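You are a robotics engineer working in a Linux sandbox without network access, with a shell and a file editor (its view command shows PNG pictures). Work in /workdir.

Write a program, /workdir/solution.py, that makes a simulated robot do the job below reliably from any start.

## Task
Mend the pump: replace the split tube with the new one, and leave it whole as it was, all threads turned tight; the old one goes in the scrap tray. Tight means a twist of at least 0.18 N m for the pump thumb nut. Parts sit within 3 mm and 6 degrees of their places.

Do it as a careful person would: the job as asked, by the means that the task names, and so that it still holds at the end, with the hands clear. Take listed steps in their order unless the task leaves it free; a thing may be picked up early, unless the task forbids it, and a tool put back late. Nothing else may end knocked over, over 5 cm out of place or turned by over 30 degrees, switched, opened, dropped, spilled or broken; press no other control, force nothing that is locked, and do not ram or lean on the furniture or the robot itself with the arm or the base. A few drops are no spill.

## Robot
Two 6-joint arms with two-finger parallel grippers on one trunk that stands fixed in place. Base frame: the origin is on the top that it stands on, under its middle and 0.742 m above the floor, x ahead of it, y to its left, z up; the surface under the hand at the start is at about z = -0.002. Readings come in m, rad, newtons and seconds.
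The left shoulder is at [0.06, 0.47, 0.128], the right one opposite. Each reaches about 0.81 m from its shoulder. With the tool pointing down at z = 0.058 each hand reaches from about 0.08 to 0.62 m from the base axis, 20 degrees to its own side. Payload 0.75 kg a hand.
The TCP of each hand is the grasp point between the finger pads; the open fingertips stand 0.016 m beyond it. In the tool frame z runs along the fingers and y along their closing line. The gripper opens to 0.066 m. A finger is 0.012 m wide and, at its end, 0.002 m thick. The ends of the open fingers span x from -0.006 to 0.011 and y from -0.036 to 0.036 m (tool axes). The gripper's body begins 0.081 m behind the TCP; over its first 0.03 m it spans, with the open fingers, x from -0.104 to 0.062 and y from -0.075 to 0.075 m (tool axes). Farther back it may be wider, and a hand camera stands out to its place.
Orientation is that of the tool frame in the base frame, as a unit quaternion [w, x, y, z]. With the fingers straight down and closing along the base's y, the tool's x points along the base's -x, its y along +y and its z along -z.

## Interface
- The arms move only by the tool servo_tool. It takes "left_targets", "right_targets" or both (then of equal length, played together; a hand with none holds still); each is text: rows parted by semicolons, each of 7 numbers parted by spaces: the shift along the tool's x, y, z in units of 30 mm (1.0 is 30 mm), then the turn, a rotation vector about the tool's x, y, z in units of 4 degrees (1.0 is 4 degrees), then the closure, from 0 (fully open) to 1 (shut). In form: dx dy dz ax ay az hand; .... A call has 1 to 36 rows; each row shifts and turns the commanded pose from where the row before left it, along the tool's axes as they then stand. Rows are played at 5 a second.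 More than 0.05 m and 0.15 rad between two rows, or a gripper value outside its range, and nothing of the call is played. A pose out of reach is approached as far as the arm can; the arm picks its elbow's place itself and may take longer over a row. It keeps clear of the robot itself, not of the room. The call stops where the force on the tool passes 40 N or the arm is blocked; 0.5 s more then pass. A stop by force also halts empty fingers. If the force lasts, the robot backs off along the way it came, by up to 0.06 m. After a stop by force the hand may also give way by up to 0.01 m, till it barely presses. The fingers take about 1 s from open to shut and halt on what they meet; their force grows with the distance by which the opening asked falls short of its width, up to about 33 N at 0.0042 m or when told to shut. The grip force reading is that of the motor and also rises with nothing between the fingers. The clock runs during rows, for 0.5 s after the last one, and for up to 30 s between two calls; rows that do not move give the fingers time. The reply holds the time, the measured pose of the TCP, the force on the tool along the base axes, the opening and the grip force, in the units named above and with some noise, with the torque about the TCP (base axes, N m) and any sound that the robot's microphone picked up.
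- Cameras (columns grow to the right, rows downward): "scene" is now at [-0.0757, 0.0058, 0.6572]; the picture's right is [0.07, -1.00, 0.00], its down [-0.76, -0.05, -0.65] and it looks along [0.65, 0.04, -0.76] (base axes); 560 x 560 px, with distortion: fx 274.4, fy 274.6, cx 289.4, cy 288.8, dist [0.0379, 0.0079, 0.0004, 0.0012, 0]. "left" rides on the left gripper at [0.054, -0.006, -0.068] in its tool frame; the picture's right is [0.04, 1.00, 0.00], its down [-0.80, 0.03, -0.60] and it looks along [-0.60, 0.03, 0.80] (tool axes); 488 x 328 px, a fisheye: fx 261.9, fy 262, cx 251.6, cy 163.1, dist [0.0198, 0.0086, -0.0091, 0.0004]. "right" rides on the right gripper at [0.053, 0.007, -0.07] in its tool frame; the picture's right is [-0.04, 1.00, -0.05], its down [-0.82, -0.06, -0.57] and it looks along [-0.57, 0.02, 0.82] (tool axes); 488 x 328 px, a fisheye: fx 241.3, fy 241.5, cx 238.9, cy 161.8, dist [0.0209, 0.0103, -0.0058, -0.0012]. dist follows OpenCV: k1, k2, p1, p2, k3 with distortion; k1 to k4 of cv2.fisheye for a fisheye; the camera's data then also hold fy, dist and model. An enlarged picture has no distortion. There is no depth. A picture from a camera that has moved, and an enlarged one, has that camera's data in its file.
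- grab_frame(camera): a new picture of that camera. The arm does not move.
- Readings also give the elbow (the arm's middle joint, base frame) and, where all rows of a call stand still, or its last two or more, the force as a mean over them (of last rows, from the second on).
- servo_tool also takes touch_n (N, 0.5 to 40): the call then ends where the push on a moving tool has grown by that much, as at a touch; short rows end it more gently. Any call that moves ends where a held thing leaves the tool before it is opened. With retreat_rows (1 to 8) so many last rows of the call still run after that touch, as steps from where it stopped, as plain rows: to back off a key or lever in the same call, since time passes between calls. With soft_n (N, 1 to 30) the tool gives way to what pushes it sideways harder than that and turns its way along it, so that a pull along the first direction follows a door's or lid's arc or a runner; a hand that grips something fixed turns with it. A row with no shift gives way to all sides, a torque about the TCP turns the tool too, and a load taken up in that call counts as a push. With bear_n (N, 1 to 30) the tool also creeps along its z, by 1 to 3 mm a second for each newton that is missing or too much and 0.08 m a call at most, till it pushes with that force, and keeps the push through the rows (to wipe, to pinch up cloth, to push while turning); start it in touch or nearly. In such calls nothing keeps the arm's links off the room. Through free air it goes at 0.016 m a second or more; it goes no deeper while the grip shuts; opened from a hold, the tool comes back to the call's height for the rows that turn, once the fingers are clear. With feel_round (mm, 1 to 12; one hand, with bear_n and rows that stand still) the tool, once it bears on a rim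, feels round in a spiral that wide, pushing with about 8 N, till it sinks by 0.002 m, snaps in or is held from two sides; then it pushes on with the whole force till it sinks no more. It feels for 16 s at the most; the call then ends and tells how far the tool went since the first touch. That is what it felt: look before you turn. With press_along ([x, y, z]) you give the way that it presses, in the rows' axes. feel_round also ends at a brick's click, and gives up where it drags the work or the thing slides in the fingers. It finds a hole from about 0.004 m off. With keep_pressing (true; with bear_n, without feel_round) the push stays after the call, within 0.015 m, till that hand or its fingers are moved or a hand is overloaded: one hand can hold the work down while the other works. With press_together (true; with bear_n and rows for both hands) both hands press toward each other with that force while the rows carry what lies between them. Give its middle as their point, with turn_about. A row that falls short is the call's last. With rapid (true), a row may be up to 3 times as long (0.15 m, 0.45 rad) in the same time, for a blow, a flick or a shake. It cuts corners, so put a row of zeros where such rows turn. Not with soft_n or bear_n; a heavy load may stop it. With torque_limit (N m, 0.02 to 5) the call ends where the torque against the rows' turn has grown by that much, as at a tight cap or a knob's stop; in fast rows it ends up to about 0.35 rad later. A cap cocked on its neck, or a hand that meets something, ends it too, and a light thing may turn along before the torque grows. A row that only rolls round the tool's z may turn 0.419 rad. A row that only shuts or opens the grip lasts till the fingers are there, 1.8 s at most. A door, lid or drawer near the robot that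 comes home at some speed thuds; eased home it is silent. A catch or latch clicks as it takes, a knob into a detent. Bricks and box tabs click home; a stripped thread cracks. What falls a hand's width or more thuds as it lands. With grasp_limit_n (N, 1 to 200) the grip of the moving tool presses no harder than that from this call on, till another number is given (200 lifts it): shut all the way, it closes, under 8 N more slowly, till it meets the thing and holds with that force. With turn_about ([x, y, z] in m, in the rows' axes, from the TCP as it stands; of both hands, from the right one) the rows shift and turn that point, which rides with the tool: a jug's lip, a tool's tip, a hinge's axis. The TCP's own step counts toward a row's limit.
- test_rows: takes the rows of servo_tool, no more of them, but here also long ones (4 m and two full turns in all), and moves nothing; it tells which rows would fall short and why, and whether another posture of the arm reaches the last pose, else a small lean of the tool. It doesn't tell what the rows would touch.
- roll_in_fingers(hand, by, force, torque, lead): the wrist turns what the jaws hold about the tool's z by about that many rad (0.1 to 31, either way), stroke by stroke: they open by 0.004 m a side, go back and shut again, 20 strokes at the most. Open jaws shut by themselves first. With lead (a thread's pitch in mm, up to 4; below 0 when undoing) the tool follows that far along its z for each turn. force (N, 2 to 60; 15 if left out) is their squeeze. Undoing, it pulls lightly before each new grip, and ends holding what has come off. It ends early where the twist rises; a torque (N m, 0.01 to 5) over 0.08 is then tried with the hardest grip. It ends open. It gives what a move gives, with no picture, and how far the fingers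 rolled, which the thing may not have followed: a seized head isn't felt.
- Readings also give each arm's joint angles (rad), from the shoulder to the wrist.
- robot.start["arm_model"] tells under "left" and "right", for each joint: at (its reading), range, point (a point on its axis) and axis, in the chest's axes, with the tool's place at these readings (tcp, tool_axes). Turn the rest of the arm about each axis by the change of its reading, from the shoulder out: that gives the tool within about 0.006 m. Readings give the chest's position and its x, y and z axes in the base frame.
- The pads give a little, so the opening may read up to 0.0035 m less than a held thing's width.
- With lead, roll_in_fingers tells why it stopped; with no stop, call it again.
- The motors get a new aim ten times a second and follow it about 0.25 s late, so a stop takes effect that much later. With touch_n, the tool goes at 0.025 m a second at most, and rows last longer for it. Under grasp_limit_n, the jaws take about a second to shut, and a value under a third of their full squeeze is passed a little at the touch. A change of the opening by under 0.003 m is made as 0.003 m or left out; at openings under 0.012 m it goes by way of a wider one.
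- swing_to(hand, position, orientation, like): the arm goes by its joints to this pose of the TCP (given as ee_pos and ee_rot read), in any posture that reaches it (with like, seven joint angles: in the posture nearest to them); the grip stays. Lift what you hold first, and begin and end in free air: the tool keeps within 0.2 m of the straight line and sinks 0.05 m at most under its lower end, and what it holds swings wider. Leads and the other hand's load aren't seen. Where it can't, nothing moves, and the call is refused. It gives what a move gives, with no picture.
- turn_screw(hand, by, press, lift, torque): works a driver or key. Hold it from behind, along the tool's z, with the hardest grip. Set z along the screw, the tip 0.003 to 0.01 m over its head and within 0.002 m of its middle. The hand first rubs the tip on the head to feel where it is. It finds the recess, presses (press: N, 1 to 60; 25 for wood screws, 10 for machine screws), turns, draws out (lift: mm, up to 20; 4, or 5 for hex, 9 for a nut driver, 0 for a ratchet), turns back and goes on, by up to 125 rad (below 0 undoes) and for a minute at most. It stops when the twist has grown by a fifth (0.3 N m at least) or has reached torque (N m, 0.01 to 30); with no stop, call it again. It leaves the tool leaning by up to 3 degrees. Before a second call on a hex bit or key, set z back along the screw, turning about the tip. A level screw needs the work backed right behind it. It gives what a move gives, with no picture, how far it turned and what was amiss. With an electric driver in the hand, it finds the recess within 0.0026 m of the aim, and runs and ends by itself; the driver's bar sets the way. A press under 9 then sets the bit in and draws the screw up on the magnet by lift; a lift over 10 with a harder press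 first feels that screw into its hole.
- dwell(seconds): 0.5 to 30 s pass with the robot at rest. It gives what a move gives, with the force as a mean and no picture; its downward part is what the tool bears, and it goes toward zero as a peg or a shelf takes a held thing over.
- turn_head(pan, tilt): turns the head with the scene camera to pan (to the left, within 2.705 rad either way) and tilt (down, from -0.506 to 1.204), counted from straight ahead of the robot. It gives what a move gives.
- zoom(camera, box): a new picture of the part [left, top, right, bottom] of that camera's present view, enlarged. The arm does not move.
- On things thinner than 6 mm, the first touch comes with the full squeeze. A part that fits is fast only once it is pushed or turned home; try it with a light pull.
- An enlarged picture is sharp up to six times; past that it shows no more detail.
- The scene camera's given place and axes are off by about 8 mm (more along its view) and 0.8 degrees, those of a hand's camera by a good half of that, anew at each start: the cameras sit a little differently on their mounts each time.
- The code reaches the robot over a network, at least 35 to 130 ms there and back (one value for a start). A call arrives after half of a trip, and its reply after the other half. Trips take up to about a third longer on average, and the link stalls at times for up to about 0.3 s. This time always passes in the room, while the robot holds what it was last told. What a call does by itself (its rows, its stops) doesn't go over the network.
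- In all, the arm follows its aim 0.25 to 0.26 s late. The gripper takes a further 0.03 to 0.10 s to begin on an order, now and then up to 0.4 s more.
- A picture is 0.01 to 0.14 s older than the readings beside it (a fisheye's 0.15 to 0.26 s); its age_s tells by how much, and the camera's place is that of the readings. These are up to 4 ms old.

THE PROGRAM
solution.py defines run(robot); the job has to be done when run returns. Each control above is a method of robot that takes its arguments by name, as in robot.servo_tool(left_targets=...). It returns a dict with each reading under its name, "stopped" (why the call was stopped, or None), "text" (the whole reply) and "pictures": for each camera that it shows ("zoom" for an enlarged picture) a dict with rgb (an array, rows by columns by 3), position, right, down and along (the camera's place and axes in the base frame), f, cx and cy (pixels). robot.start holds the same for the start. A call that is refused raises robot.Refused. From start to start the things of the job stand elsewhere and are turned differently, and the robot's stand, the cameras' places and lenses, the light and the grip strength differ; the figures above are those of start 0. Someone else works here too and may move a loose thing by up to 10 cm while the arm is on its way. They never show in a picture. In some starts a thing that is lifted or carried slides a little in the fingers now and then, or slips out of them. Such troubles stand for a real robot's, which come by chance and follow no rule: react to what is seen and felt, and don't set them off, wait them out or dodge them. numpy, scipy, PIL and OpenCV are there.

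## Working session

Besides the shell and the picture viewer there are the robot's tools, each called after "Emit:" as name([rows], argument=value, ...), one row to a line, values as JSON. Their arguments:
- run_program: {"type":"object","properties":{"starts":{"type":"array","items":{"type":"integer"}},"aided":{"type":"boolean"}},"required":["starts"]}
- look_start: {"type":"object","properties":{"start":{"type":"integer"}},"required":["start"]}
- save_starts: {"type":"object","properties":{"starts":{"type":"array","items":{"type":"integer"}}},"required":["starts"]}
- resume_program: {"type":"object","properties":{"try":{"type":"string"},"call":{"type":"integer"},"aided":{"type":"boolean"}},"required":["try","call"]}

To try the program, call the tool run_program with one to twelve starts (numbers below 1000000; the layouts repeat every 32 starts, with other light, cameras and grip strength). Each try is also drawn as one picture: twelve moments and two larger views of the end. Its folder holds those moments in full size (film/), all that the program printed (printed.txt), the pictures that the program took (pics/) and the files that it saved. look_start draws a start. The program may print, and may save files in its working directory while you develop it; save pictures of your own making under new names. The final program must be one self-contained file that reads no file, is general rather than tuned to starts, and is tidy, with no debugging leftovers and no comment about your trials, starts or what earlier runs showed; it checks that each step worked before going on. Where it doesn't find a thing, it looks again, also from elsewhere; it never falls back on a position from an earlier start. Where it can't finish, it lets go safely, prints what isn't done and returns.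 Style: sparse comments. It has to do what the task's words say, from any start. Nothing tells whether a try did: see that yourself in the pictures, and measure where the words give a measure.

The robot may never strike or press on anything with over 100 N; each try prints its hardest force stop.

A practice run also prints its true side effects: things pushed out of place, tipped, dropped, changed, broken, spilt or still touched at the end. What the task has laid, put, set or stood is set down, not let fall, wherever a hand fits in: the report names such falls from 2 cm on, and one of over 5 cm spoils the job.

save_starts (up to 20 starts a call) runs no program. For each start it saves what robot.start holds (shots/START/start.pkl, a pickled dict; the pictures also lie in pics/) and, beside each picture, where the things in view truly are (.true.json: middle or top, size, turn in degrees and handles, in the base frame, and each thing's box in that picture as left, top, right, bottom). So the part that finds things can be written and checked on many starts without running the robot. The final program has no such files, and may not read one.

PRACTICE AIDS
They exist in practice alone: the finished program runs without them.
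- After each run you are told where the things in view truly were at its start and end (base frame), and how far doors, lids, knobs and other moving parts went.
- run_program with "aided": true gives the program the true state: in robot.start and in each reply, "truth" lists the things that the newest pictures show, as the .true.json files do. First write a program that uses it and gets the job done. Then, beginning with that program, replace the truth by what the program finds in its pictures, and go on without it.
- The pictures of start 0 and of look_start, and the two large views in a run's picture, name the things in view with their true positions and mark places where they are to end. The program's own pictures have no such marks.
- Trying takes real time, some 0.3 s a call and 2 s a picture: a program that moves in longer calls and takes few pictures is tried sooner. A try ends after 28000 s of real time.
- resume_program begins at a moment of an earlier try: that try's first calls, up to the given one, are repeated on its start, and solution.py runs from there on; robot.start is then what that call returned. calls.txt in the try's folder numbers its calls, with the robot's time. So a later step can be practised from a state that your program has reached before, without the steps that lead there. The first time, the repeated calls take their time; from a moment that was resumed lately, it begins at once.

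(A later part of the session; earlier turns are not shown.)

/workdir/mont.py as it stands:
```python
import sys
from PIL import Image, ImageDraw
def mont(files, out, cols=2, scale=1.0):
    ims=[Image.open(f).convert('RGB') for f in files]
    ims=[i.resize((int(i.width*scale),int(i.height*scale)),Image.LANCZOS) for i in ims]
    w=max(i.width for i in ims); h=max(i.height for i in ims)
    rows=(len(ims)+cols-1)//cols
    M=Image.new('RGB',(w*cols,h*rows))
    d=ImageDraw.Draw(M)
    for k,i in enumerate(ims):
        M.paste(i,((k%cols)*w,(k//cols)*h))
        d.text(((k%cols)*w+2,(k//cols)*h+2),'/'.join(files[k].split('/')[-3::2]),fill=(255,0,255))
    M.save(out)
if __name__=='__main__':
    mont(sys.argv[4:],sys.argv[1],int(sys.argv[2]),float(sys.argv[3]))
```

View /tmp/a.png

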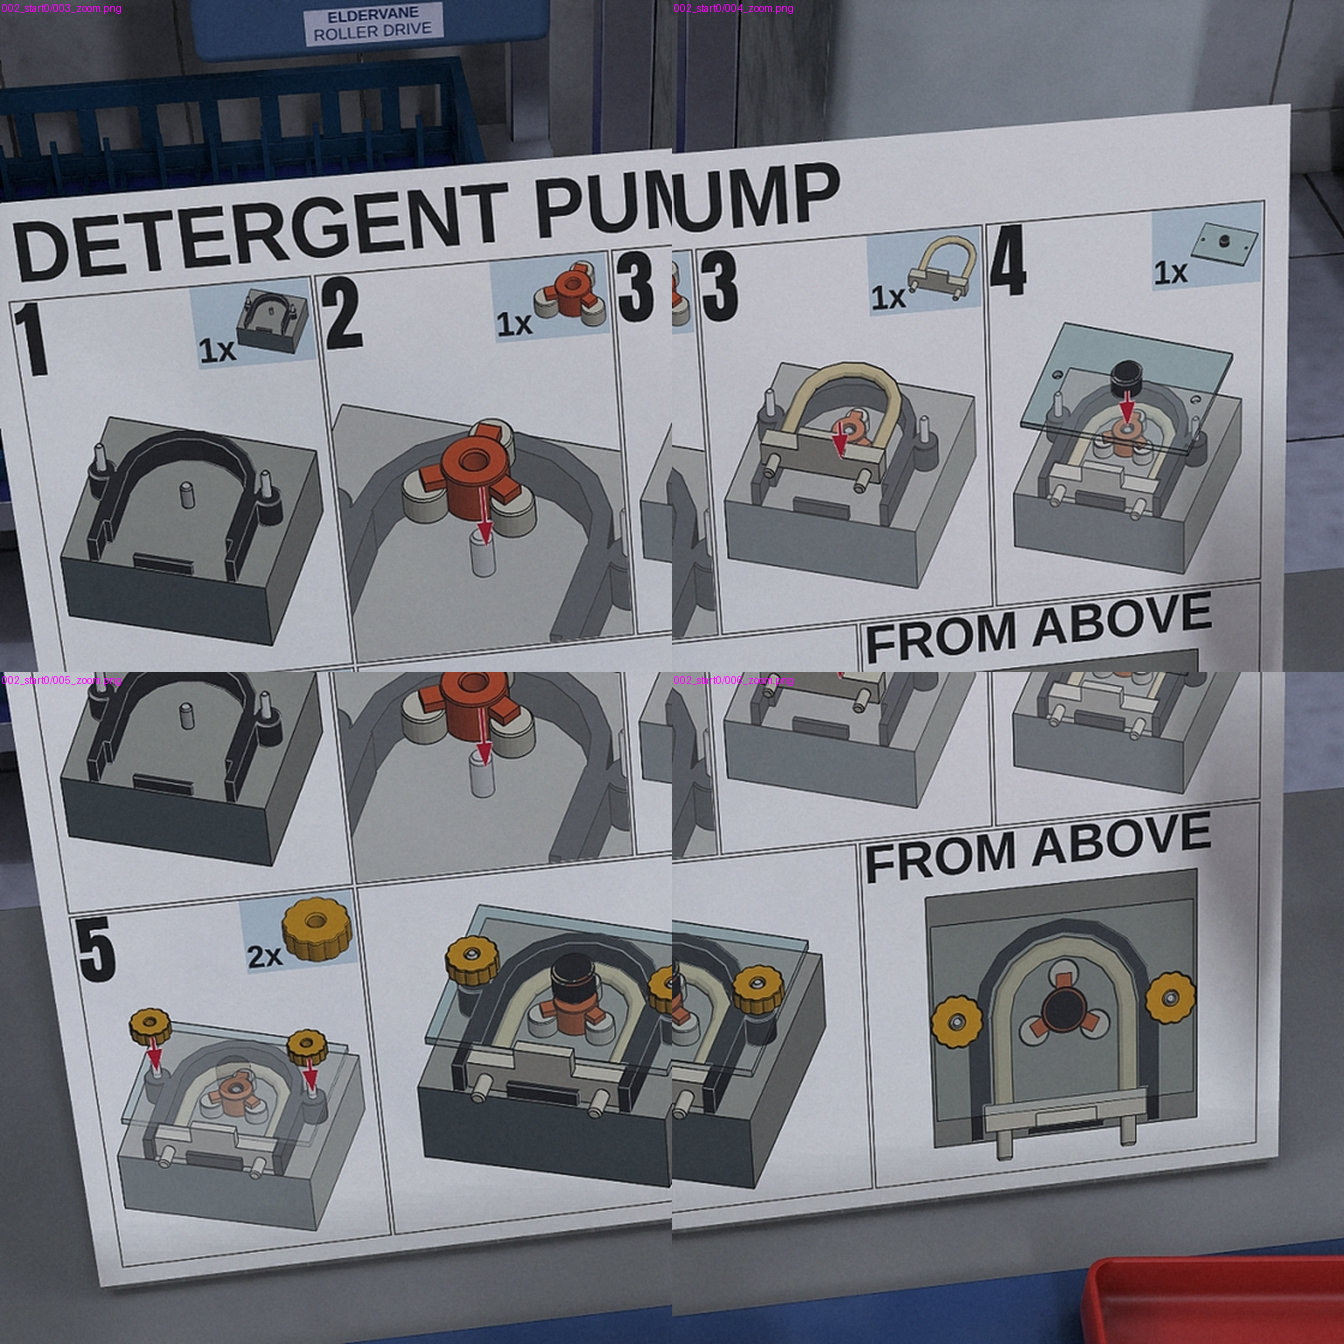

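View /tmp/b.png

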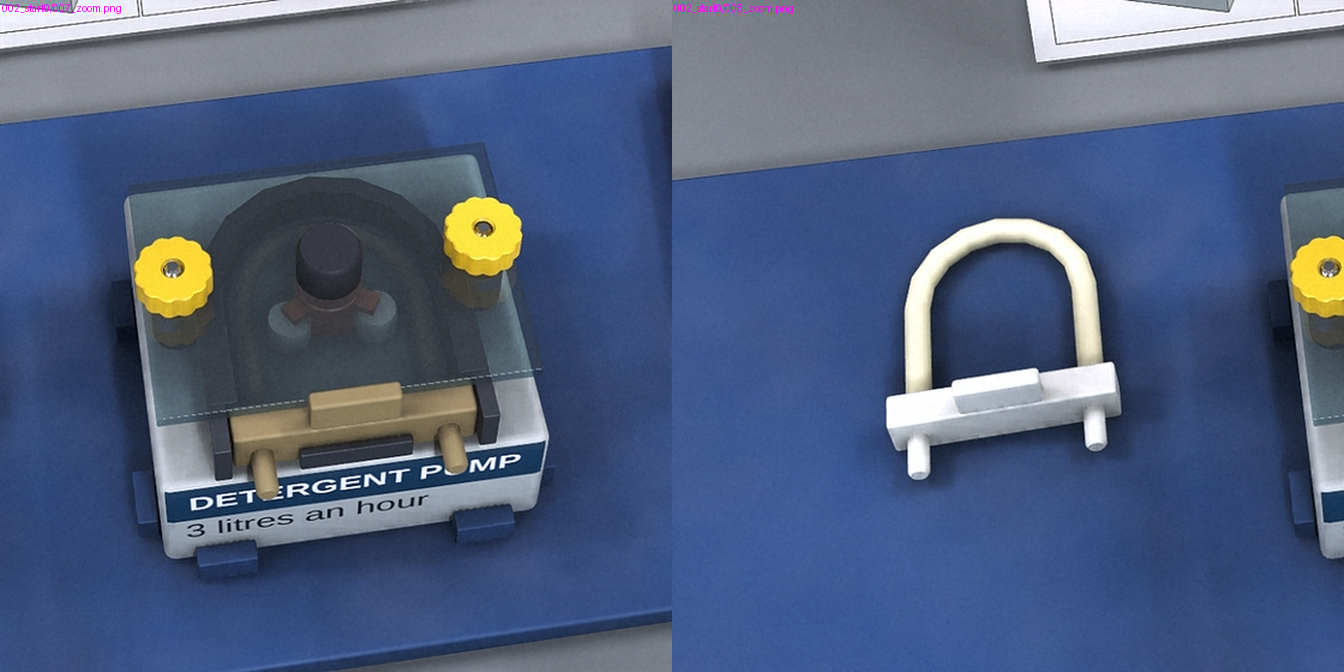

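```bash
cd /workdir; python3 - <<'EOF'
import json,pickle
from PIL import Image
M=Image.new('RGB',(4*400,4*300))
for s in range(16):
    t=json.load(open(f'shots/{s}/pics/000_scene.true.json'))['things']
    st=pickle.load(open(f'shots/{s}/start.pkl','rb'))
    print(s, st['left_ee_pos'], st['right_ee_pos'], st['head pan, tilt'], st['pictures']['scene']['position'], st['pictures']['scene']['f'])
    for x in sorted(t,key=lambda x:x['name']):
        if 'centre' in x and s<8: print('   ',x['name'],x['centre'],x['size'],x['yaw'],x['tilt'],x['foot_top_z'])
    M.paste(Image.fromarray(st['pictures']['scene']['rgb']).crop((80,150,480,450)),((s%4)*400,(s//4)*300))
M.save('/tmp/a.png')
EOF
```

```text
0 [0.3154, 0.1597, 0.2394] [0.3349, -0.1071, 0.2383] [0.068, 0.86] [-0.0757  0.0058  0.6572] 274.4
    detergent pump [0.312, 0.021, 0.053] [0.13, 0.121, 0.089] -77.0 0 [0.009, 0.098]
    detergent pump board [0.33, 0.025, 0.009] [0.669, 0.242, 0.022] -77.0 0 [-0.002, 0.02]
    detergent pump leaflet [0.597, 0.032, 0.13] [0.42, 0.193, 0.265] -77.0 0 [-0.002, 0.263]
    new tube [0.318, 0.197, 0.024] [0.08, 0.108, 0.033] -75.0 0 [0.007, 0.041]
    pump cover [0.312, 0.02, 0.088] [0.126, 0.094, 0.02] -77.0 0 [0.079, 0.098]
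    pump rotor [0.316, 0.021, 0.068] [0.045, 0.041, 0.017] -77.0 0 [0.06, 0.077]
    pump thumb nut [0.3, 0.071, 0.09] [0.026, 0.026, 0.014] -77.0 0 [0.083, 0.097]
    pump thumb nut [0.324, -0.03, 0.091] [0.026, 0.026, 0.014] 3.0 0 [0.084, 0.098]
    scrap tray [0.396, -0.193, 0.021] [0.15, 0.16, 0.025] 95.0 0 [0.009, 0.034]
    split tube [0.296, 0.017, 0.075] [0.08, 0.108, 0.033] -77.0 0 [0.058, 0.092]
1 [0.2668, 0.1121, 0.2821] [0.3305, -0.1211, 0.2376] [-0.016, 0.974] [-0.0829 -0.0013  0.648 ] 251.7
    detergent pump [0.312, 0.015, 0.052] [0.13, 0.12, 0.089] -96.0 0 [0.008, 0.097]
    detergent pump board [0.33, 0.013, 0.008] [0.667, 0.241, 0.022] -96.0 0 [-0.003, 0.019]
    detergent pump leaflet [0.581, -0.023, 0.129] [0.42, 0.193, 0.265] -96.0 0 [-0.003, 0.262]
    new tube [0.41, 0.138, 0.023] [0.08, 0.107, 0.033] 27.0 0 [0.006, 0.039]
    pump cover [0.311, 0.015, 0.087] [0.126, 0.094, 0.019] -96.0 0 [0.077, 0.097]
    pump rotor [0.316, 0.015, 0.067] [0.045, 0.041, 0.017] -96.0 0 [0.059, 0.076]
    pump thumb nut [0.318, 0.067, 0.089] [0.026, 0.026, 0.014] -96.0 0 [0.082, 0.096]
    pump thumb nut [0.306, -0.036, 0.09] [0.026, 0.026, 0.014] -5.0 0 [0.083, 0.097]
    scrap tray [0.299, -0.236, 0.02] [0.15, 0.16, 0.025] 79.0 0 [0.008, 0.033]
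    split tube [0.295, 0.017, 0.074] [0.08, 0.107, 0.033] -96.0 0 [0.057, 0.09]
2 [0.3468, 0.0634, 0.2384] [0.2887, -0.2042, 0.2954] [-0.133, 1.066] [-0.0901 -0.0094  0.6411] 226.2
    detergent pump [0.231, -0.031, 0.055] [0.134, 0.124, 0.092] -81.0 0 [0.009, 0.1]
    detergent pump board [0.25, -0.028, 0.009] [0.688, 0.248, 0.023] -81.0 0 [-0.003, 0.02]
    detergent pump leaflet [0.507, 0.002, 0.13] [0.42, 0.193, 0.265] -84.0 0 [-0.003, 0.263]
    new tube [0.227, 0.175, 0.024] [0.082, 0.111, 0.034] 52.0 0 [0.007, 0.041]
    pump cover [0.23, -0.031, 0.09] [0.13, 0.096, 0.02] -81.0 0 [0.08, 0.1]
    pump rotor [0.235, -0.031, 0.07] [0.046, 0.042, 0.017] -81.0 0 [0.061, 0.078]
    pump thumb nut [0.223, 0.022, 0.092] [0.027, 0.027, 0.014] -81.0 0 [0.085, 0.099]
    pump thumb nut [0.239, -0.084, 0.093] [0.027, 0.027, 0.014] 107.0 0 [0.086, 0.1]
    scrap tray [0.288, -0.286, 0.021] [0.15, 0.16, 0.025] 108.0 0 [0.009, 0.034]
    split tube [0.214, -0.034, 0.077] [0.082, 0.111, 0.034] -81.0 0 [0.059, 0.094]
3 [0.333, 0.1176, 0.2597] [0.2958, -0.1942, 0.3032] [-0.148, 0.833] [-0.0748 -0.0128  0.6595] 278.4
    detergent pump [0.307, -0.037, 0.055] [0.134, 0.124, 0.092] -83.0 0 [0.009, 0.101]
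    detergent pump board [0.326, -0.035, 0.009] [0.687, 0.248, 0.023] -83.0 0 [-0.002, 0.021]
    detergent pump leaflet [0.583, 0.096, 0.131] [0.42, 0.193, 0.265] -85.0 0 [-0.002, 0.263]
    new tube [0.311, 0.107, 0.025] [0.082, 0.11, 0.034] -171.0 0 [0.008, 0.042]
    pump cover [0.307, -0.037, 0.091] [0.13, 0.096, 0.02] -83.0 0 [0.081, 0.101]
    pump rotor [0.312, -0.037, 0.07] [0.046, 0.042, 0.017] -83.0 0 [0.062, 0.079]
    pump thumb nut [0.301, 0.016, 0.093] [0.027, 0.027, 0.014] -83.0 0 [0.086, 0.1]
    pump thumb nut [0.314, -0.09, 0.093] [0.027, 0.027, 0.014] -83.0 0 [0.086, 0.1]
    scrap tray [0.356, -0.28, 0.022] [0.15, 0.16, 0.025] 4.0 0 [0.009, 0.034]
    split tube [0.29, -0.039, 0.077] [0.082, 0.11, 0.034] -83.0 0 [0.06, 0.094]
4 [0.2859, 0.0346, 0.2397] [0.3546, -0.2204, 0.2418] [-0.325, 1.094] [-0.0953 -0.0217  0.6392] 211.6
    detergent pump [0.281, -0.057, 0.055] [0.131, 0.122, 0.09] -95.0 0 [0.01, 0.1]
    detergent pump board [0.3, -0.058, 0.01] [0.674, 0.243, 0.022] -95.0 0 [-0.001, 0.021]
    detergent pump leaflet [0.564, -0.041, 0.131] [0.42, 0.193, 0.265] -95.0 0 [-0.001, 0.264]
    new tube [0.348, 0.08, 0.025] [0.081, 0.108, 0.033] 103.0 0 [0.008, 0.042]
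    pump cover [0.281, -0.057, 0.09] [0.127, 0.095, 0.02] -95.0 0 [0.08, 0.1]
    pump rotor [0.285, -0.057, 0.07] [0.045, 0.041, 0.017] -95.0 0 [0.061, 0.078]
    pump thumb nut [0.286, -0.005, 0.092] [0.026, 0.026, 0.014] -95.0 0 [0.085, 0.099]
    pump thumb nut [0.277, -0.109, 0.092] [0.026, 0.026, 0.014] -95.0 0 [0.085, 0.099]
    scrap tray [0.255, -0.309, 0.022] [0.15, 0.16, 0.025] 86.0 0 [0.01, 0.035]
    split tube [0.264, -0.055, 0.077] [0.081, 0.108, 0.033] -95.0 0 [0.06, 0.093]
5 [0.3364, 0.1078, 0.2661] [0.2895, -0.2038, 0.2974] [0.031, 0.946] [-0.081   0.0025  0.6501] 222.0
    detergent pump [0.325, -0.031, 0.049] [0.131, 0.122, 0.09] -81.0 0 [0.004, 0.094]
    detergent pump board [0.343, -0.028, 0.004] [0.673, 0.243, 0.022] -81.0 0 [-0.007, 0.016]
    detergent pump leaflet [0.59, 0.075, 0.126] [0.42, 0.193, 0.265] -80.0 0 [-0.007, 0.258]
    new tube [0.28, 0.175, 0.019] [0.08, 0.108, 0.033] 22.0 0 [0.003, 0.036]
    pump cover [0.325, -0.032, 0.084] [0.127, 0.094, 0.02] -81.0 0 [0.074, 0.094]
    pump rotor [0.329, -0.031, 0.064] [0.045, 0.041, 0.017] -81.0 0 [0.056, 0.073]
    pump thumb nut [0.316, 0.02, 0.086] [0.026, 0.026, 0.014] 43.0 0 [0.079, 0.093]
    pump thumb nut [0.334, -0.083, 0.087] [0.026, 0.026, 0.014] 62.0 0 [0.08, 0.094]
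    scrap tray [0.378, -0.26, 0.017] [0.15, 0.16, 0.025] -163.0 0 [0.004, 0.029]
    split tube [0.308, -0.034, 0.071] [0.08, 0.108, 0.033] -81.0 0 [0.054, 0.088]
6 [0.3281, 0.1294, 0.2401] [0.3241, -0.137, 0.2401] [-0.117, 1.157] [-0.0971 -0.0075  0.6351] 226.4
    detergent pump [0.218, -0.003, 0.055] [0.133, 0.123, 0.091] -85.0 0 [0.009, 0.1]
    detergent pump board [0.237, -0.002, 0.009] [0.682, 0.246, 0.023] -85.0 0 [-0.002, 0.021]
    detergent pump leaflet [0.512, -0.057, 0.131] [0.42, 0.193, 0.265] -86.0 0 [-0.002, 0.263]
    new tube [0.201, 0.223, 0.025] [0.081, 0.11, 0.034] -61.0 0 [0.008, 0.042]
    pump cover [0.217, -0.003, 0.09] [0.129, 0.096, 0.02] -85.0 0 [0.08, 0.1]
    pump rotor [0.222, -0.003, 0.07] [0.046, 0.041, 0.017] -85.0 0 [0.062, 0.079]
    pump thumb nut [0.213, 0.049, 0.092] [0.027, 0.027, 0.014] -85.0 0 [0.085, 0.099]
    pump thumb nut [0.222, -0.056, 0.092] [0.027, 0.027, 0.014] -85.0 0 [0.085, 0.099]
    scrap tray [0.248, -0.248, 0.022] [0.15, 0.16, 0.025] 95.0 0 [0.009, 0.034]
    split tube [0.201, -0.005, 0.077] [0.081, 0.11, 0.034] -85.0 0 [0.06, 0.094]
7 [0.2708, 0.0993, 0.2763] [0.3252, -0.1356, 0.2794] [0.023, 0.998] [-0.0845  0.0017  0.6462] 237.0
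    detergent pump [0.283, 0.007, 0.051] [0.138, 0.128, 0.095] -80.0 0 [0.004, 0.098]
    detergent pump board [0.303, 0.01, 0.004] [0.711, 0.257, 0.024] -80.0 0 [-0.008, 0.016]
    detergent pump leaflet [0.576, 0.051, 0.124] [0.42, 0.193, 0.265] -80.0 0 [-0.008, 0.257]
    new tube [0.345, 0.236, 0.02] [0.085, 0.114, 0.035] -12.0 0 [0.002, 0.037]
    pump cover [0.283, 0.007, 0.088] [0.134, 0.1, 0.021] -80.0 0 [0.078, 0.098]
    pump rotor [0.288, 0.008, 0.067] [0.047, 0.043, 0.018] -80.0 0 [0.058, 0.076]
    pump thumb nut [0.274, 0.061, 0.091] [0.028, 0.028, 0.015] -74.0 0 [0.084, 0.098]
    pump thumb nut [0.293, -0.048, 0.09] [0.028, 0.028, 0.015] -80.0 0 [0.083, 0.097]
    scrap tray [0.362, -0.226, 0.016] [0.15, 0.16, 0.025] 86.0 0 [0.004, 0.029]
    split tube [0.266, 0.004, 0.074] [0.085, 0.114, 0.035] -80.0 0 [0.056, 0.092]
8 [0.2755, 0.0877, 0.2898] [0.3155, -0.1578, 0.2748] [-0.281, 1.066] [-0.0922 -0.0196  0.6412] 231.6
9 [0.3476, 0.0582, 0.2415] [0.3111, -0.167, 0.2844] [-0.211, 1.115] [-0.0948 -0.0139  0.6378] 256.3
10 [0.2839, 0.0521, 0.2635] [0.3941, -0.4142, 0.2901] [-0.302, 1.126] [-0.0972 -0.0195  0.637 ] 287.6
11 [0.3424, 0.0876, 0.2621] [0.3018, -0.1846, 0.2789] [-0.155, 1.168] [-0.0982 -0.0096  0.6344] 298.1
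12 [0.3472, 0.0596, 0.2368] [0.3302, -0.2565, 0.2747] [-0.005, 0.901] [-7.800e-02 -5.000e-04  6.538e-01] 201.6
13 [0.3117, 0.168, 0.2378] [0.3398, -0.0891, 0.2367] [0.024, 0.833] [-0.0739  0.002   0.6595] 244.8
14 [0.3428, 0.0817, 0.2336] [0.3173, -0.1536, 0.2354] [-0.024, 0.906] [-0.0784 -0.0019  0.6534] 223.7
15 [0.337, 0.1037, 0.2416] [0.306, -0.1759, 0.2746] [-0.073, 1.082] [-0.091  -0.005   0.6401] 240.2
```

View /tmp/a.png

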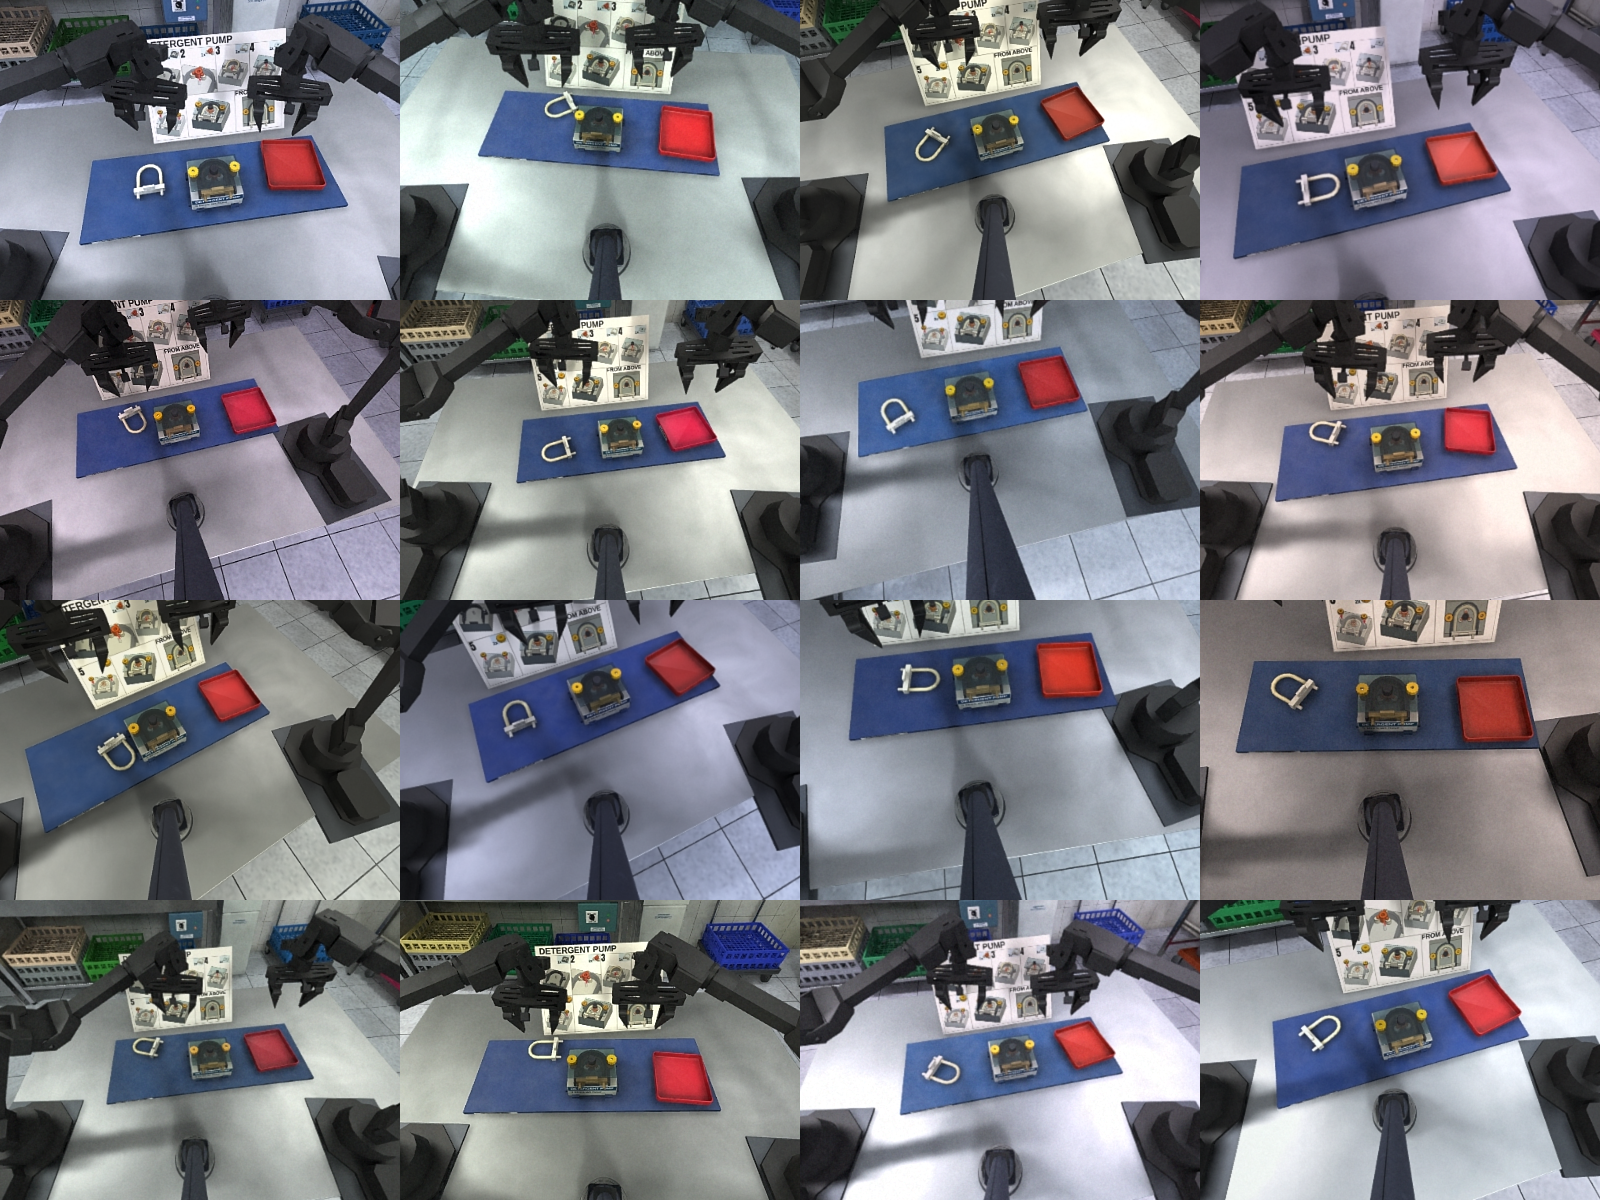

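```bash
cd /workdir; python3 - <<'EOF'
import json,pickle
for s in range(16):
    t=json.load(open(f'shots/{s}/pics/000_scene.true.json'))['things']
    d={x['name']:x for x in t if 'centre' in x}
    st=pickle.load(open(f'shots/{s}/start.pkl','rb'))
    print(s, d['detergent pump']['centre'], d['detergent pump']['yaw'], round(d['detergent pump board']['size'][0]/0.669,3), d['new tube']['centre'], d['new tube']['yaw'],d['new tube']['tilt'], d['scrap tray']['centre'], d['detergent pump leaflet']['centre'], st['pictures']['left']['f'], st['pictures']['right']['f'])
EOF
cat > solution.py <<'EOF'
import numpy as np, time
def run(robot):
    def show(tag, r):
        print(tag, r['time_s'], r['left_ee_pos'], r['left_ee_rot'], r['left_wrist_force'], r['left_finger_gap'], r['stopped'], list(r.get('pictures',{})))
    show('start', robot.start)
    for i in range(2): show('zero', robot.servo_tool(left_targets="0 0 0 0 0 0 0"))
    for ax,n in ((0,'x'),(1,'y'),(2,'z')):
        for sg in (1,-1):
            for i in range(8):
                v=[0]*7; v[ax]=sg/30
                show(f'{n}{sg}', robot.servo_tool(left_targets=' '.join(map(str,v))))
    for i in range(3): show('zero', robot.servo_tool(left_targets="0 0 0 0 0 0 0;0 0 0 0 0 0 0;0 0 0 0 0 0 0"))
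    show('dwell', robot.dwell(seconds=3))
    for g in (0,0.5,1):
        show('g', robot.servo_tool(left_targets=f"0 0 0 0 0 0 {g}"))
        t=time.time(); r=robot.grab_frame(camera='left'); print(time.time()-t, list(r))
    t=time.time(); r=robot.zoom(camera='left', box=[150,60,350,260]); print(time.time()-t, list(r))
    print({k:v for k,v in r['pictures']['zoom'].items() if k!='rgb'}, r['pictures']['zoom']['rgb'].shape)
    r=robot.zoom(camera='left', box=[0,0,488,328])
    print({k:v for k,v in r['pictures']['zoom'].items() if k!='rgb'}, r['pictures']['zoom']['rgb'].shape, r['text'])
    r=robot.zoom(camera='left', box=[0,0,100,60])
    print({k:v for k,v in r['pictures']['zoom'].items() if k!='rgb'}, r['pictures']['zoom']['rgb'].shape, r['text'])
    r=robot.zoom(camera='left', box=[220,110,280,170])
    print({k:v for k,v in r['pictures']['zoom'].items() if k!='rgb'}, r['pictures']['zoom']['rgb'].shape, r['text'])
    import os; print(os.getcwd(), os.cpu_count())
EOF
```

```text
0 [0.312, 0.021, 0.053] -77.0 1.0 [0.318, 0.197, 0.024] -75.0 0 [0.396, -0.193, 0.021] [0.597, 0.032, 0.13] 261.9 241.3
1 [0.312, 0.015, 0.052] -96.0 0.997 [0.41, 0.138, 0.023] 27.0 0 [0.299, -0.236, 0.02] [0.581, -0.023, 0.129] 256.2 262.2
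2 [0.231, -0.031, 0.055] -81.0 1.028 [0.227, 0.175, 0.024] 52.0 0 [0.288, -0.286, 0.021] [0.507, 0.002, 0.13] 252.5 246.2
3 [0.307, -0.037, 0.055] -83.0 1.027 [0.311, 0.107, 0.025] -171.0 0 [0.356, -0.28, 0.022] [0.583, 0.096, 0.131] 249.1 263.9
4 [0.281, -0.057, 0.055] -95.0 1.007 [0.348, 0.08, 0.025] 103.0 0 [0.255, -0.309, 0.022] [0.564, -0.041, 0.131] 265.3 239.5
5 [0.325, -0.031, 0.049] -81.0 1.006 [0.28, 0.175, 0.019] 22.0 0 [0.378, -0.26, 0.017] [0.59, 0.075, 0.126] 234.3 237.6
6 [0.218, -0.003, 0.055] -85.0 1.019 [0.201, 0.223, 0.025] -61.0 0 [0.248, -0.248, 0.022] [0.512, -0.057, 0.131] 249.9 240.4
7 [0.283, 0.007, 0.051] -80.0 1.063 [0.345, 0.236, 0.02] -12.0 0 [0.362, -0.226, 0.016] [0.576, 0.051, 0.124] 246.8 252.3
8 [0.248, -0.015, 0.055] -76.0 1.057 [0.215, 0.101, 0.024] 115.0 0 [0.32, -0.274, 0.021] [0.54, -0.026, 0.129] 274.1 252.1
9 [0.317, -0.041, 0.058] -77.0 1.04 [0.307, 0.19, 0.027] -76.0 0 [0.374, -0.299, 0.024] [0.563, 0.088, 0.132] 255.7 244.1
10 [0.292, -0.088, 0.051] -99.0 1.0 [0.36, 0.061, 0.022] 164.0 0 [0.268, -0.317, 0.019] [0.581, -0.057, 0.128] 238.1 266.7
11 [0.248, -0.042, 0.049] -98.0 1.003 [0.332, 0.179, 0.02] -39.0 0 [0.207, -0.278, 0.017] [0.518, -0.144, 0.126] 232.8 238.6
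12 [0.3, -0.054, 0.053] -83.0 1.054 [0.369, 0.184, 0.022] -13.0 0 [0.346, -0.284, 0.019] [0.574, 0.055, 0.127] 257.9 240.3
13 [0.322, 0.041, 0.053] -87.0 1.063 [0.416, 0.203, 0.021] 2.0 0 [0.324, -0.222, 0.018] [0.606, 0.022, 0.126] 259.8 242.7
14 [0.308, -0.04, 0.05] -80.0 1.04 [0.275, 0.179, 0.019] 157.0 0 [0.37, -0.292, 0.016] [0.568, 0.018, 0.124] 266.7 250.9
15 [0.208, -0.033, 0.057] -78.0 1.034 [0.234, 0.188, 0.026] -140.0 0 [0.281, -0.282, 0.023] [0.491, -0.056, 0.132] 240.2 233.6
```

Emit:
run_program(starts=[0], aided=true)

```text
start 0: the program ran to its end; ended at 53 s after 64 calls; force stops 0; side effects: none; picture: runs/003_start0/film.png
truly, at the start (base frame, m): pump rotor middle [0.316, 0.021, 0.068], turned -77.0 degrees; new tube middle [0.318, 0.197, 0.024], turned -75.0 degrees; pump cover middle [0.312, 0.02, 0.088], turned -77.0 degrees; pump thumb nut middle [0.3, 0.071, 0.09], turned -77.0 degrees; pump thumb nut middle [0.324, -0.03, 0.091], turned 3.0 degrees; split tube middle [0.296, 0.017, 0.075], turned -77.0 degrees; scrap tray top [0.396, -0.193, 0.013], turned 95.0 degrees; detergent pump middle [0.312, 0.021, 0.053], turned -77.0 degrees; scrap tray middle [0.396, -0.193, 0.021], turned 95.0 degrees; detergent pump board middle [0.33, 0.025, 0.009], turned -77.0 degrees; detergent pump leaflet middle [0.597, 0.032, 0.13], turned -77.0 degrees
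truly, at the end (base frame, m): pump rotor middle [0.316, 0.021, 0.068], turned -77.0 degrees; new tube middle [0.318, 0.197, 0.024], turned -75.0 degrees; pump cover middle [0.312, 0.02, 0.088], turned -77.0 degrees; pump thumb nut middle [0.3, 0.071, 0.09], turned -77.0 degrees; pump thumb nut middle [0.324, -0.03, 0.091], turned 3.0 degrees; split tube middle [0.296, 0.017, 0.075], turned -77.0 degrees; scrap tray top [0.396, -0.193, 0.013], turned 95.0 degrees; detergent pump middle [0.312, 0.021, 0.053], turned -77.0 degrees; scrap tray middle [0.396, -0.193, 0.021], turned 95.0 degrees; detergent pump board middle [0.33, 0.025, 0.009], turned -77.0 degrees; detergent pump leaflet middle [0.597, 0.032, 0.13], turned -77.0 degrees
]
z-1 38.9 [0.3159, 0.1627, 0.2357] [-0.009, 0.003, 1.0, 0.01] [-3.6, 5.6, -4.5] 0.0659 None []
z-1 39.7 [0.3158, 0.1628, 0.2358] [-0.009, 0.003, 1.0, 0.01] [-4.6, 7.1, -4.5] 0.0659 None []
z-1 40.5 [0.3161, 0.1622, 0.2385] [-0.008, 0.003, 1.0, 0.009] [-5.6, 7.5, -5.1] 0.0659 None []
z-1 41.3 [0.3158, 0.1624, 0.2391] [-0.008, 0.003, 1.0, 0.009] [-5.0, 8.0, -5.4] 0.0659 None []
zero 42.6 [0.3158, 0.1624, 0.2391] [-0.008, 0.003, 1.0, 0.009] [-6.4, 7.3, -4.5] 0.0659 None []
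zero 43.8 [0.3158, 0.1624, 0.2391] [-0.008, 0.003, 1.0, 0.009] [-5.2, 7.3, -5.4] 0.0659 None []
zero 45.0 [0.3158, 0.1624, 0.2391] [-0.008, 0.003, 1.0, 0.009] [-5.5, 8.5, -5.0] 0.0659 None []
dwell 48.7 [0.3158, 0.1624, 0.2391] [-0.008, 0.003, 1.0, 0.009] [-4.8, 7.7, -5.2] 0.0659 None []
g 49.5 [0.3158, 0.1624, 0.2391] [-0.008, 0.003, 1.0, 0.009] [-6.4, 8.0, -5.3] 0.0659 None []
0.7409114837646484 ['stopped', 'text', 'taken', 'truth', 'pictures']
g 50.9 [0.3156, 0.1624, 0.2396] [-0.008, 0.003, 1.0, 0.01] [-3.1, 4.7, -2.8] 0.033 None []
0.7069368362426758 ['stopped', 'text', 'taken', 'truth', 'pictures']
g 52.2 [0.3156, 0.1624, 0.2396] [-0.007, 0.002, 1.0, 0.011] [-3.8, 6.2, -4.0] 0.0 None []
0.7095823287963867 ['stopped', 'text', 'taken', 'truth', 'pictures']
0.6469309329986572 ['stopped', 'text', '2.21 times; it has an f, cx and cy of its own', 'truth', 'pictures']
{'position': array([0.2624, 0.1559, 0.3079]), 'right': array([-0.035 ,  0.9992,  0.0211]), 'down': array([0.81  , 0.016 , 0.5862]), 'along': array([ 0.5854,  0.0376, -0.8099]), 'f': 578.1, 'cx': 248.0, 'cy': 252.1, 'age_s': 0.158} (488, 488, 3)
{'position': array([0.2624, 0.1559, 0.3079]), 'right': array([-0.035 ,  0.9992,  0.0211]), 'down': array([0.81  , 0.016 , 0.5862]), 'along': array([ 0.5854,  0.0376, -0.8099]), 'f': 113.8, 'cx': 243.8, 'cy': 243.8, 'age_s': 0.187} (488, 488, 3) 0.43 times; it has an f, cx and cy of its own
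{'position': array([0.2624, 0.1559, 0.3079]), 'right': array([-0.035 ,  0.9992,  0.0211]), 'down': array([0.81  , 0.016 , 0.5862]), 'along': array([ 0.5854,  0.0376, -0.8099]), 'f': 290.8, 'cx': 623.4, 'cy': 623.4, 'age_s': 0.16} (488, 488, 3) 1.11 times; it has an f, cx and cy of its own
{'position': array([0.2624, 0.1559, 0.3079]), 'right': array([-0.035 ,  0.9992,  0.0211]), 'down': array([0.81  , 0.016 , 0.5862]), 'along': array([ 0.5854,  0.0376, -0.8099]), 'f': 1820.4, 'cx': 255.3, 'cy': 407.7, 'age_s': 0.166} (488, 488, 3) 6.95 times; it has an f, cx and cy of its own
/workdir/runs/003_start0 2
```

```bash
cd /workdir; head -52 runs/003_start0/printed.txt | cut -d' ' -f1,3-12; ls runs/003_start0/pics/*png; python3 mont.py /tmp/a.png 3 1 $(ls runs/003_start0/pics/*png | tail -7 | head -6)
```

```text
start [0.3154, 0.1597, 0.2394] [-0.008, 0.003, 1.0, 0.009] [-0.8, 0.8, -0.3]
zero [0.3159, 0.1596, 0.2394] [-0.006, 0.003, 1.0, 0.009] [2.4, -2.9, 2.1]
zero [0.3159, 0.1596, 0.2394] [-0.006, 0.003, 1.0, 0.009] [3.0, -2.0, 2.5]
x1 [0.3159, 0.1596, 0.2394] [-0.006, 0.003, 1.0, 0.009] [3.8, -3.4, 2.9]
x1 [0.3159, 0.1595, 0.2394] [-0.006, 0.003, 1.0, 0.009] [5.7, -4.7, 3.5]
x1 [0.3157, 0.1593, 0.2394] [-0.007, 0.003, 1.0, 0.008] [5.1, -4.6, 3.6]
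x1 [0.3148, 0.1591, 0.2386] [-0.007, 0.003, 1.0, 0.009] [6.7, -4.6, 3.4]
x1 [0.3137, 0.1585, 0.2385] [-0.008, 0.003, 1.0, 0.009] [5.5, -4.9, 3.5]
x1 [0.3132, 0.1594, 0.2367] [-0.01, 0.003, 1.0, 0.011] [7.5, -8.1, 3.4]
x1 [0.3124, 0.1588, 0.236] [-0.01, 0.003, 1.0, 0.011] [8.0, -8.1, 4.2]
x1 [0.3115, 0.1595, 0.2358] [-0.01, 0.003, 1.0, 0.012] [7.2, -7.1, 3.9]
x-1 [0.3115, 0.1595, 0.2358] [-0.01, 0.003, 1.0, 0.012] [7.7, -7.7, 3.2]
x-1 [0.3115, 0.1595, 0.2358] [-0.01, 0.003, 1.0, 0.012] [5.0, -4.7, 1.3]
x-1 [0.3115, 0.1594, 0.2358] [-0.01, 0.003, 1.0, 0.012] [2.5, -3.1, 0.1]
x-1 [0.3115, 0.1594, 0.2359] [-0.01, 0.003, 1.0, 0.012] [1.1, -1.0, -1.6]
x-1 [0.3115, 0.1594, 0.2359] [-0.01, 0.003, 1.0, 0.012] [-1.6, 0.6, -2.6]
x-1 [0.3114, 0.1595, 0.2359] [-0.01, 0.003, 1.0, 0.012] [-2.6, 1.9, -4.0]
x-1 [0.3117, 0.1599, 0.2359] [-0.01, 0.003, 1.0, 0.012] [-5.3, 4.1, -5.0]
x-1 [0.3125, 0.1597, 0.2377] [-0.009, 0.003, 1.0, 0.011] [-5.5, 6.3, -5.1]
y1 [0.3135, 0.1605, 0.2374] [-0.009, 0.003, 1.0, 0.011] [-1.6, 0.2, -0.7]
y1 [0.3142, 0.1605, 0.2374] [-0.009, 0.003, 1.0, 0.011] [2.8, -4.3, 2.7]
y1 [0.3142, 0.1605, 0.2374] [-0.009, 0.003, 1.0, 0.011] [3.3, -4.8, 3.2]
y1 [0.3154, 0.1615, 0.2375] [-0.009, 0.003, 1.0, 0.01] [5.0, -6.5, 3.0]
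y1 [0.3151, 0.1618, 0.2364] [-0.009, 0.003, 1.0, 0.01] [5.7, -8.8, 4.0]
y1 [0.3156, 0.1622, 0.2364] [-0.009, 0.003, 1.0, 0.01] [4.3, -7.5, 3.3]
y1 [0.3161, 0.1636, 0.2363] [-0.01, 0.003, 1.0, 0.011] [5.7, -8.6, 3.4]
y1 [0.316, 0.1645, 0.2366] [-0.01, 0.003, 1.0, 0.011] [6.3, -9.0, 3.4]
y-1 [0.3161, 0.1643, 0.2366] [-0.01, 0.003, 1.0, 0.01] [5.9, -7.9, 3.6]
y-1 [0.3161, 0.1643, 0.2366] [-0.01, 0.003, 1.0, 0.01] [3.2, -4.2, 0.7]
y-1 [0.3161, 0.1643, 0.2366] [-0.01, 0.003, 1.0, 0.01] [1.5, -2.1, -0.5]
y-1 [0.316, 0.1644, 0.2366] [-0.01, 0.003, 1.0, 0.01] [-1.9, 2.8, -2.4]
y-1 [0.3159, 0.1645, 0.2366] [-0.009, 0.003, 1.0, 0.011] [-3.3, 5.5, -3.9]
y-1 [0.3158, 0.1646, 0.2372] [-0.01, 0.003, 1.0, 0.01] [-4.4, 5.8, -4.9]
y-1 [0.3164, 0.1638, 0.2391] [-0.008, 0.003, 1.0, 0.01] [-5.1, 7.4, -5.5]
y-1 [0.316, 0.1635, 0.2391] [-0.008, 0.003, 1.0, 0.01] [-5.7, 8.5, -5.1]
z1 [0.3163, 0.1629, 0.2385] [-0.009, 0.003, 1.0, 0.01] [-5.5, 7.8, -3.4]
z1 [0.3165, 0.1627, 0.2383] [-0.008, 0.003, 1.0, 0.01] [-4.7, 7.0, -4.2]
z1 [0.3172, 0.1621, 0.2385] [-0.006, 0.002, 1.0, 0.008] [0.4, 1.0, 0.8]
z1 [0.3175, 0.161, 0.2383] [-0.005, 0.003, 1.0, 0.005] [3.5, -2.7, 3.9]
z1 [0.3174, 0.161, 0.2383] [-0.005, 0.003, 1.0, 0.005] [3.0, -1.5, 3.7]
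z1 [0.3175, 0.1605, 0.2378] [-0.004, 0.003, 1.0, 0.004] [2.5, -1.2, 3.1]
z1 [0.3176, 0.1608, 0.2358] [-0.004, 0.003, 1.0, 0.005] [2.8, -1.3, 3.4]
z1 [0.3176, 0.1607, 0.2358] [-0.004, 0.003, 1.0, 0.005] [2.2, -2.3, 2.8]
z-1 [0.3176, 0.1607, 0.2358] [-0.004, 0.003, 1.0, 0.005] [2.8, -2.7, 4.2]
z-1 [0.3175, 0.1608, 0.2358] [-0.004, 0.003, 1.0, 0.005] [1.7, -1.0, 2.2]
z-1 [0.3171, 0.1613, 0.2358] [-0.006, 0.003, 1.0, 0.007] [0.3, 1.5, 0.1]
z-1 [0.3164, 0.1615, 0.2356] [-0.007, 0.003, 1.0, 0.008] [-1.6, 3.8, -0.8]
z-1 [0.3159, 0.1627, 0.2357] [-0.009, 0.003, 1.0, 0.01] [-3.6, 5.6, -4.5]
z-1 [0.3158, 0.1628, 0.2358] [-0.009, 0.003, 1.0, 0.01] [-4.6, 7.1, -4.5]
z-1 [0.3161, 0.1622, 0.2385] [-0.008, 0.003, 1.0, 0.009] [-5.6, 7.5, -5.1]
z-1 [0.3158, 0.1624, 0.2391] [-0.008, 0.003, 1.0, 0.009] [-5.0, 8.0, -5.4]
zero [0.3158, 0.1624, 0.2391] [-0.008, 0.003, 1.0, 0.009] [-6.4, 7.3, -4.5]
runs/003_start0/pics/000_left.png
runs/003_start0/pics/000_right.png
runs/003_start0/pics/000_scene.png
runs/003_start0/pics/064_left.png
runs/003_start0/pics/066_left.png
runs/003_start0/pics/068_left.png
runs/003_start0/pics/069_zoom.png
runs/003_start0/pics/070_zoom.png
runs/003_start0/pics/071_zoom.png
runs/003_start0/pics/072_zoom.png
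```

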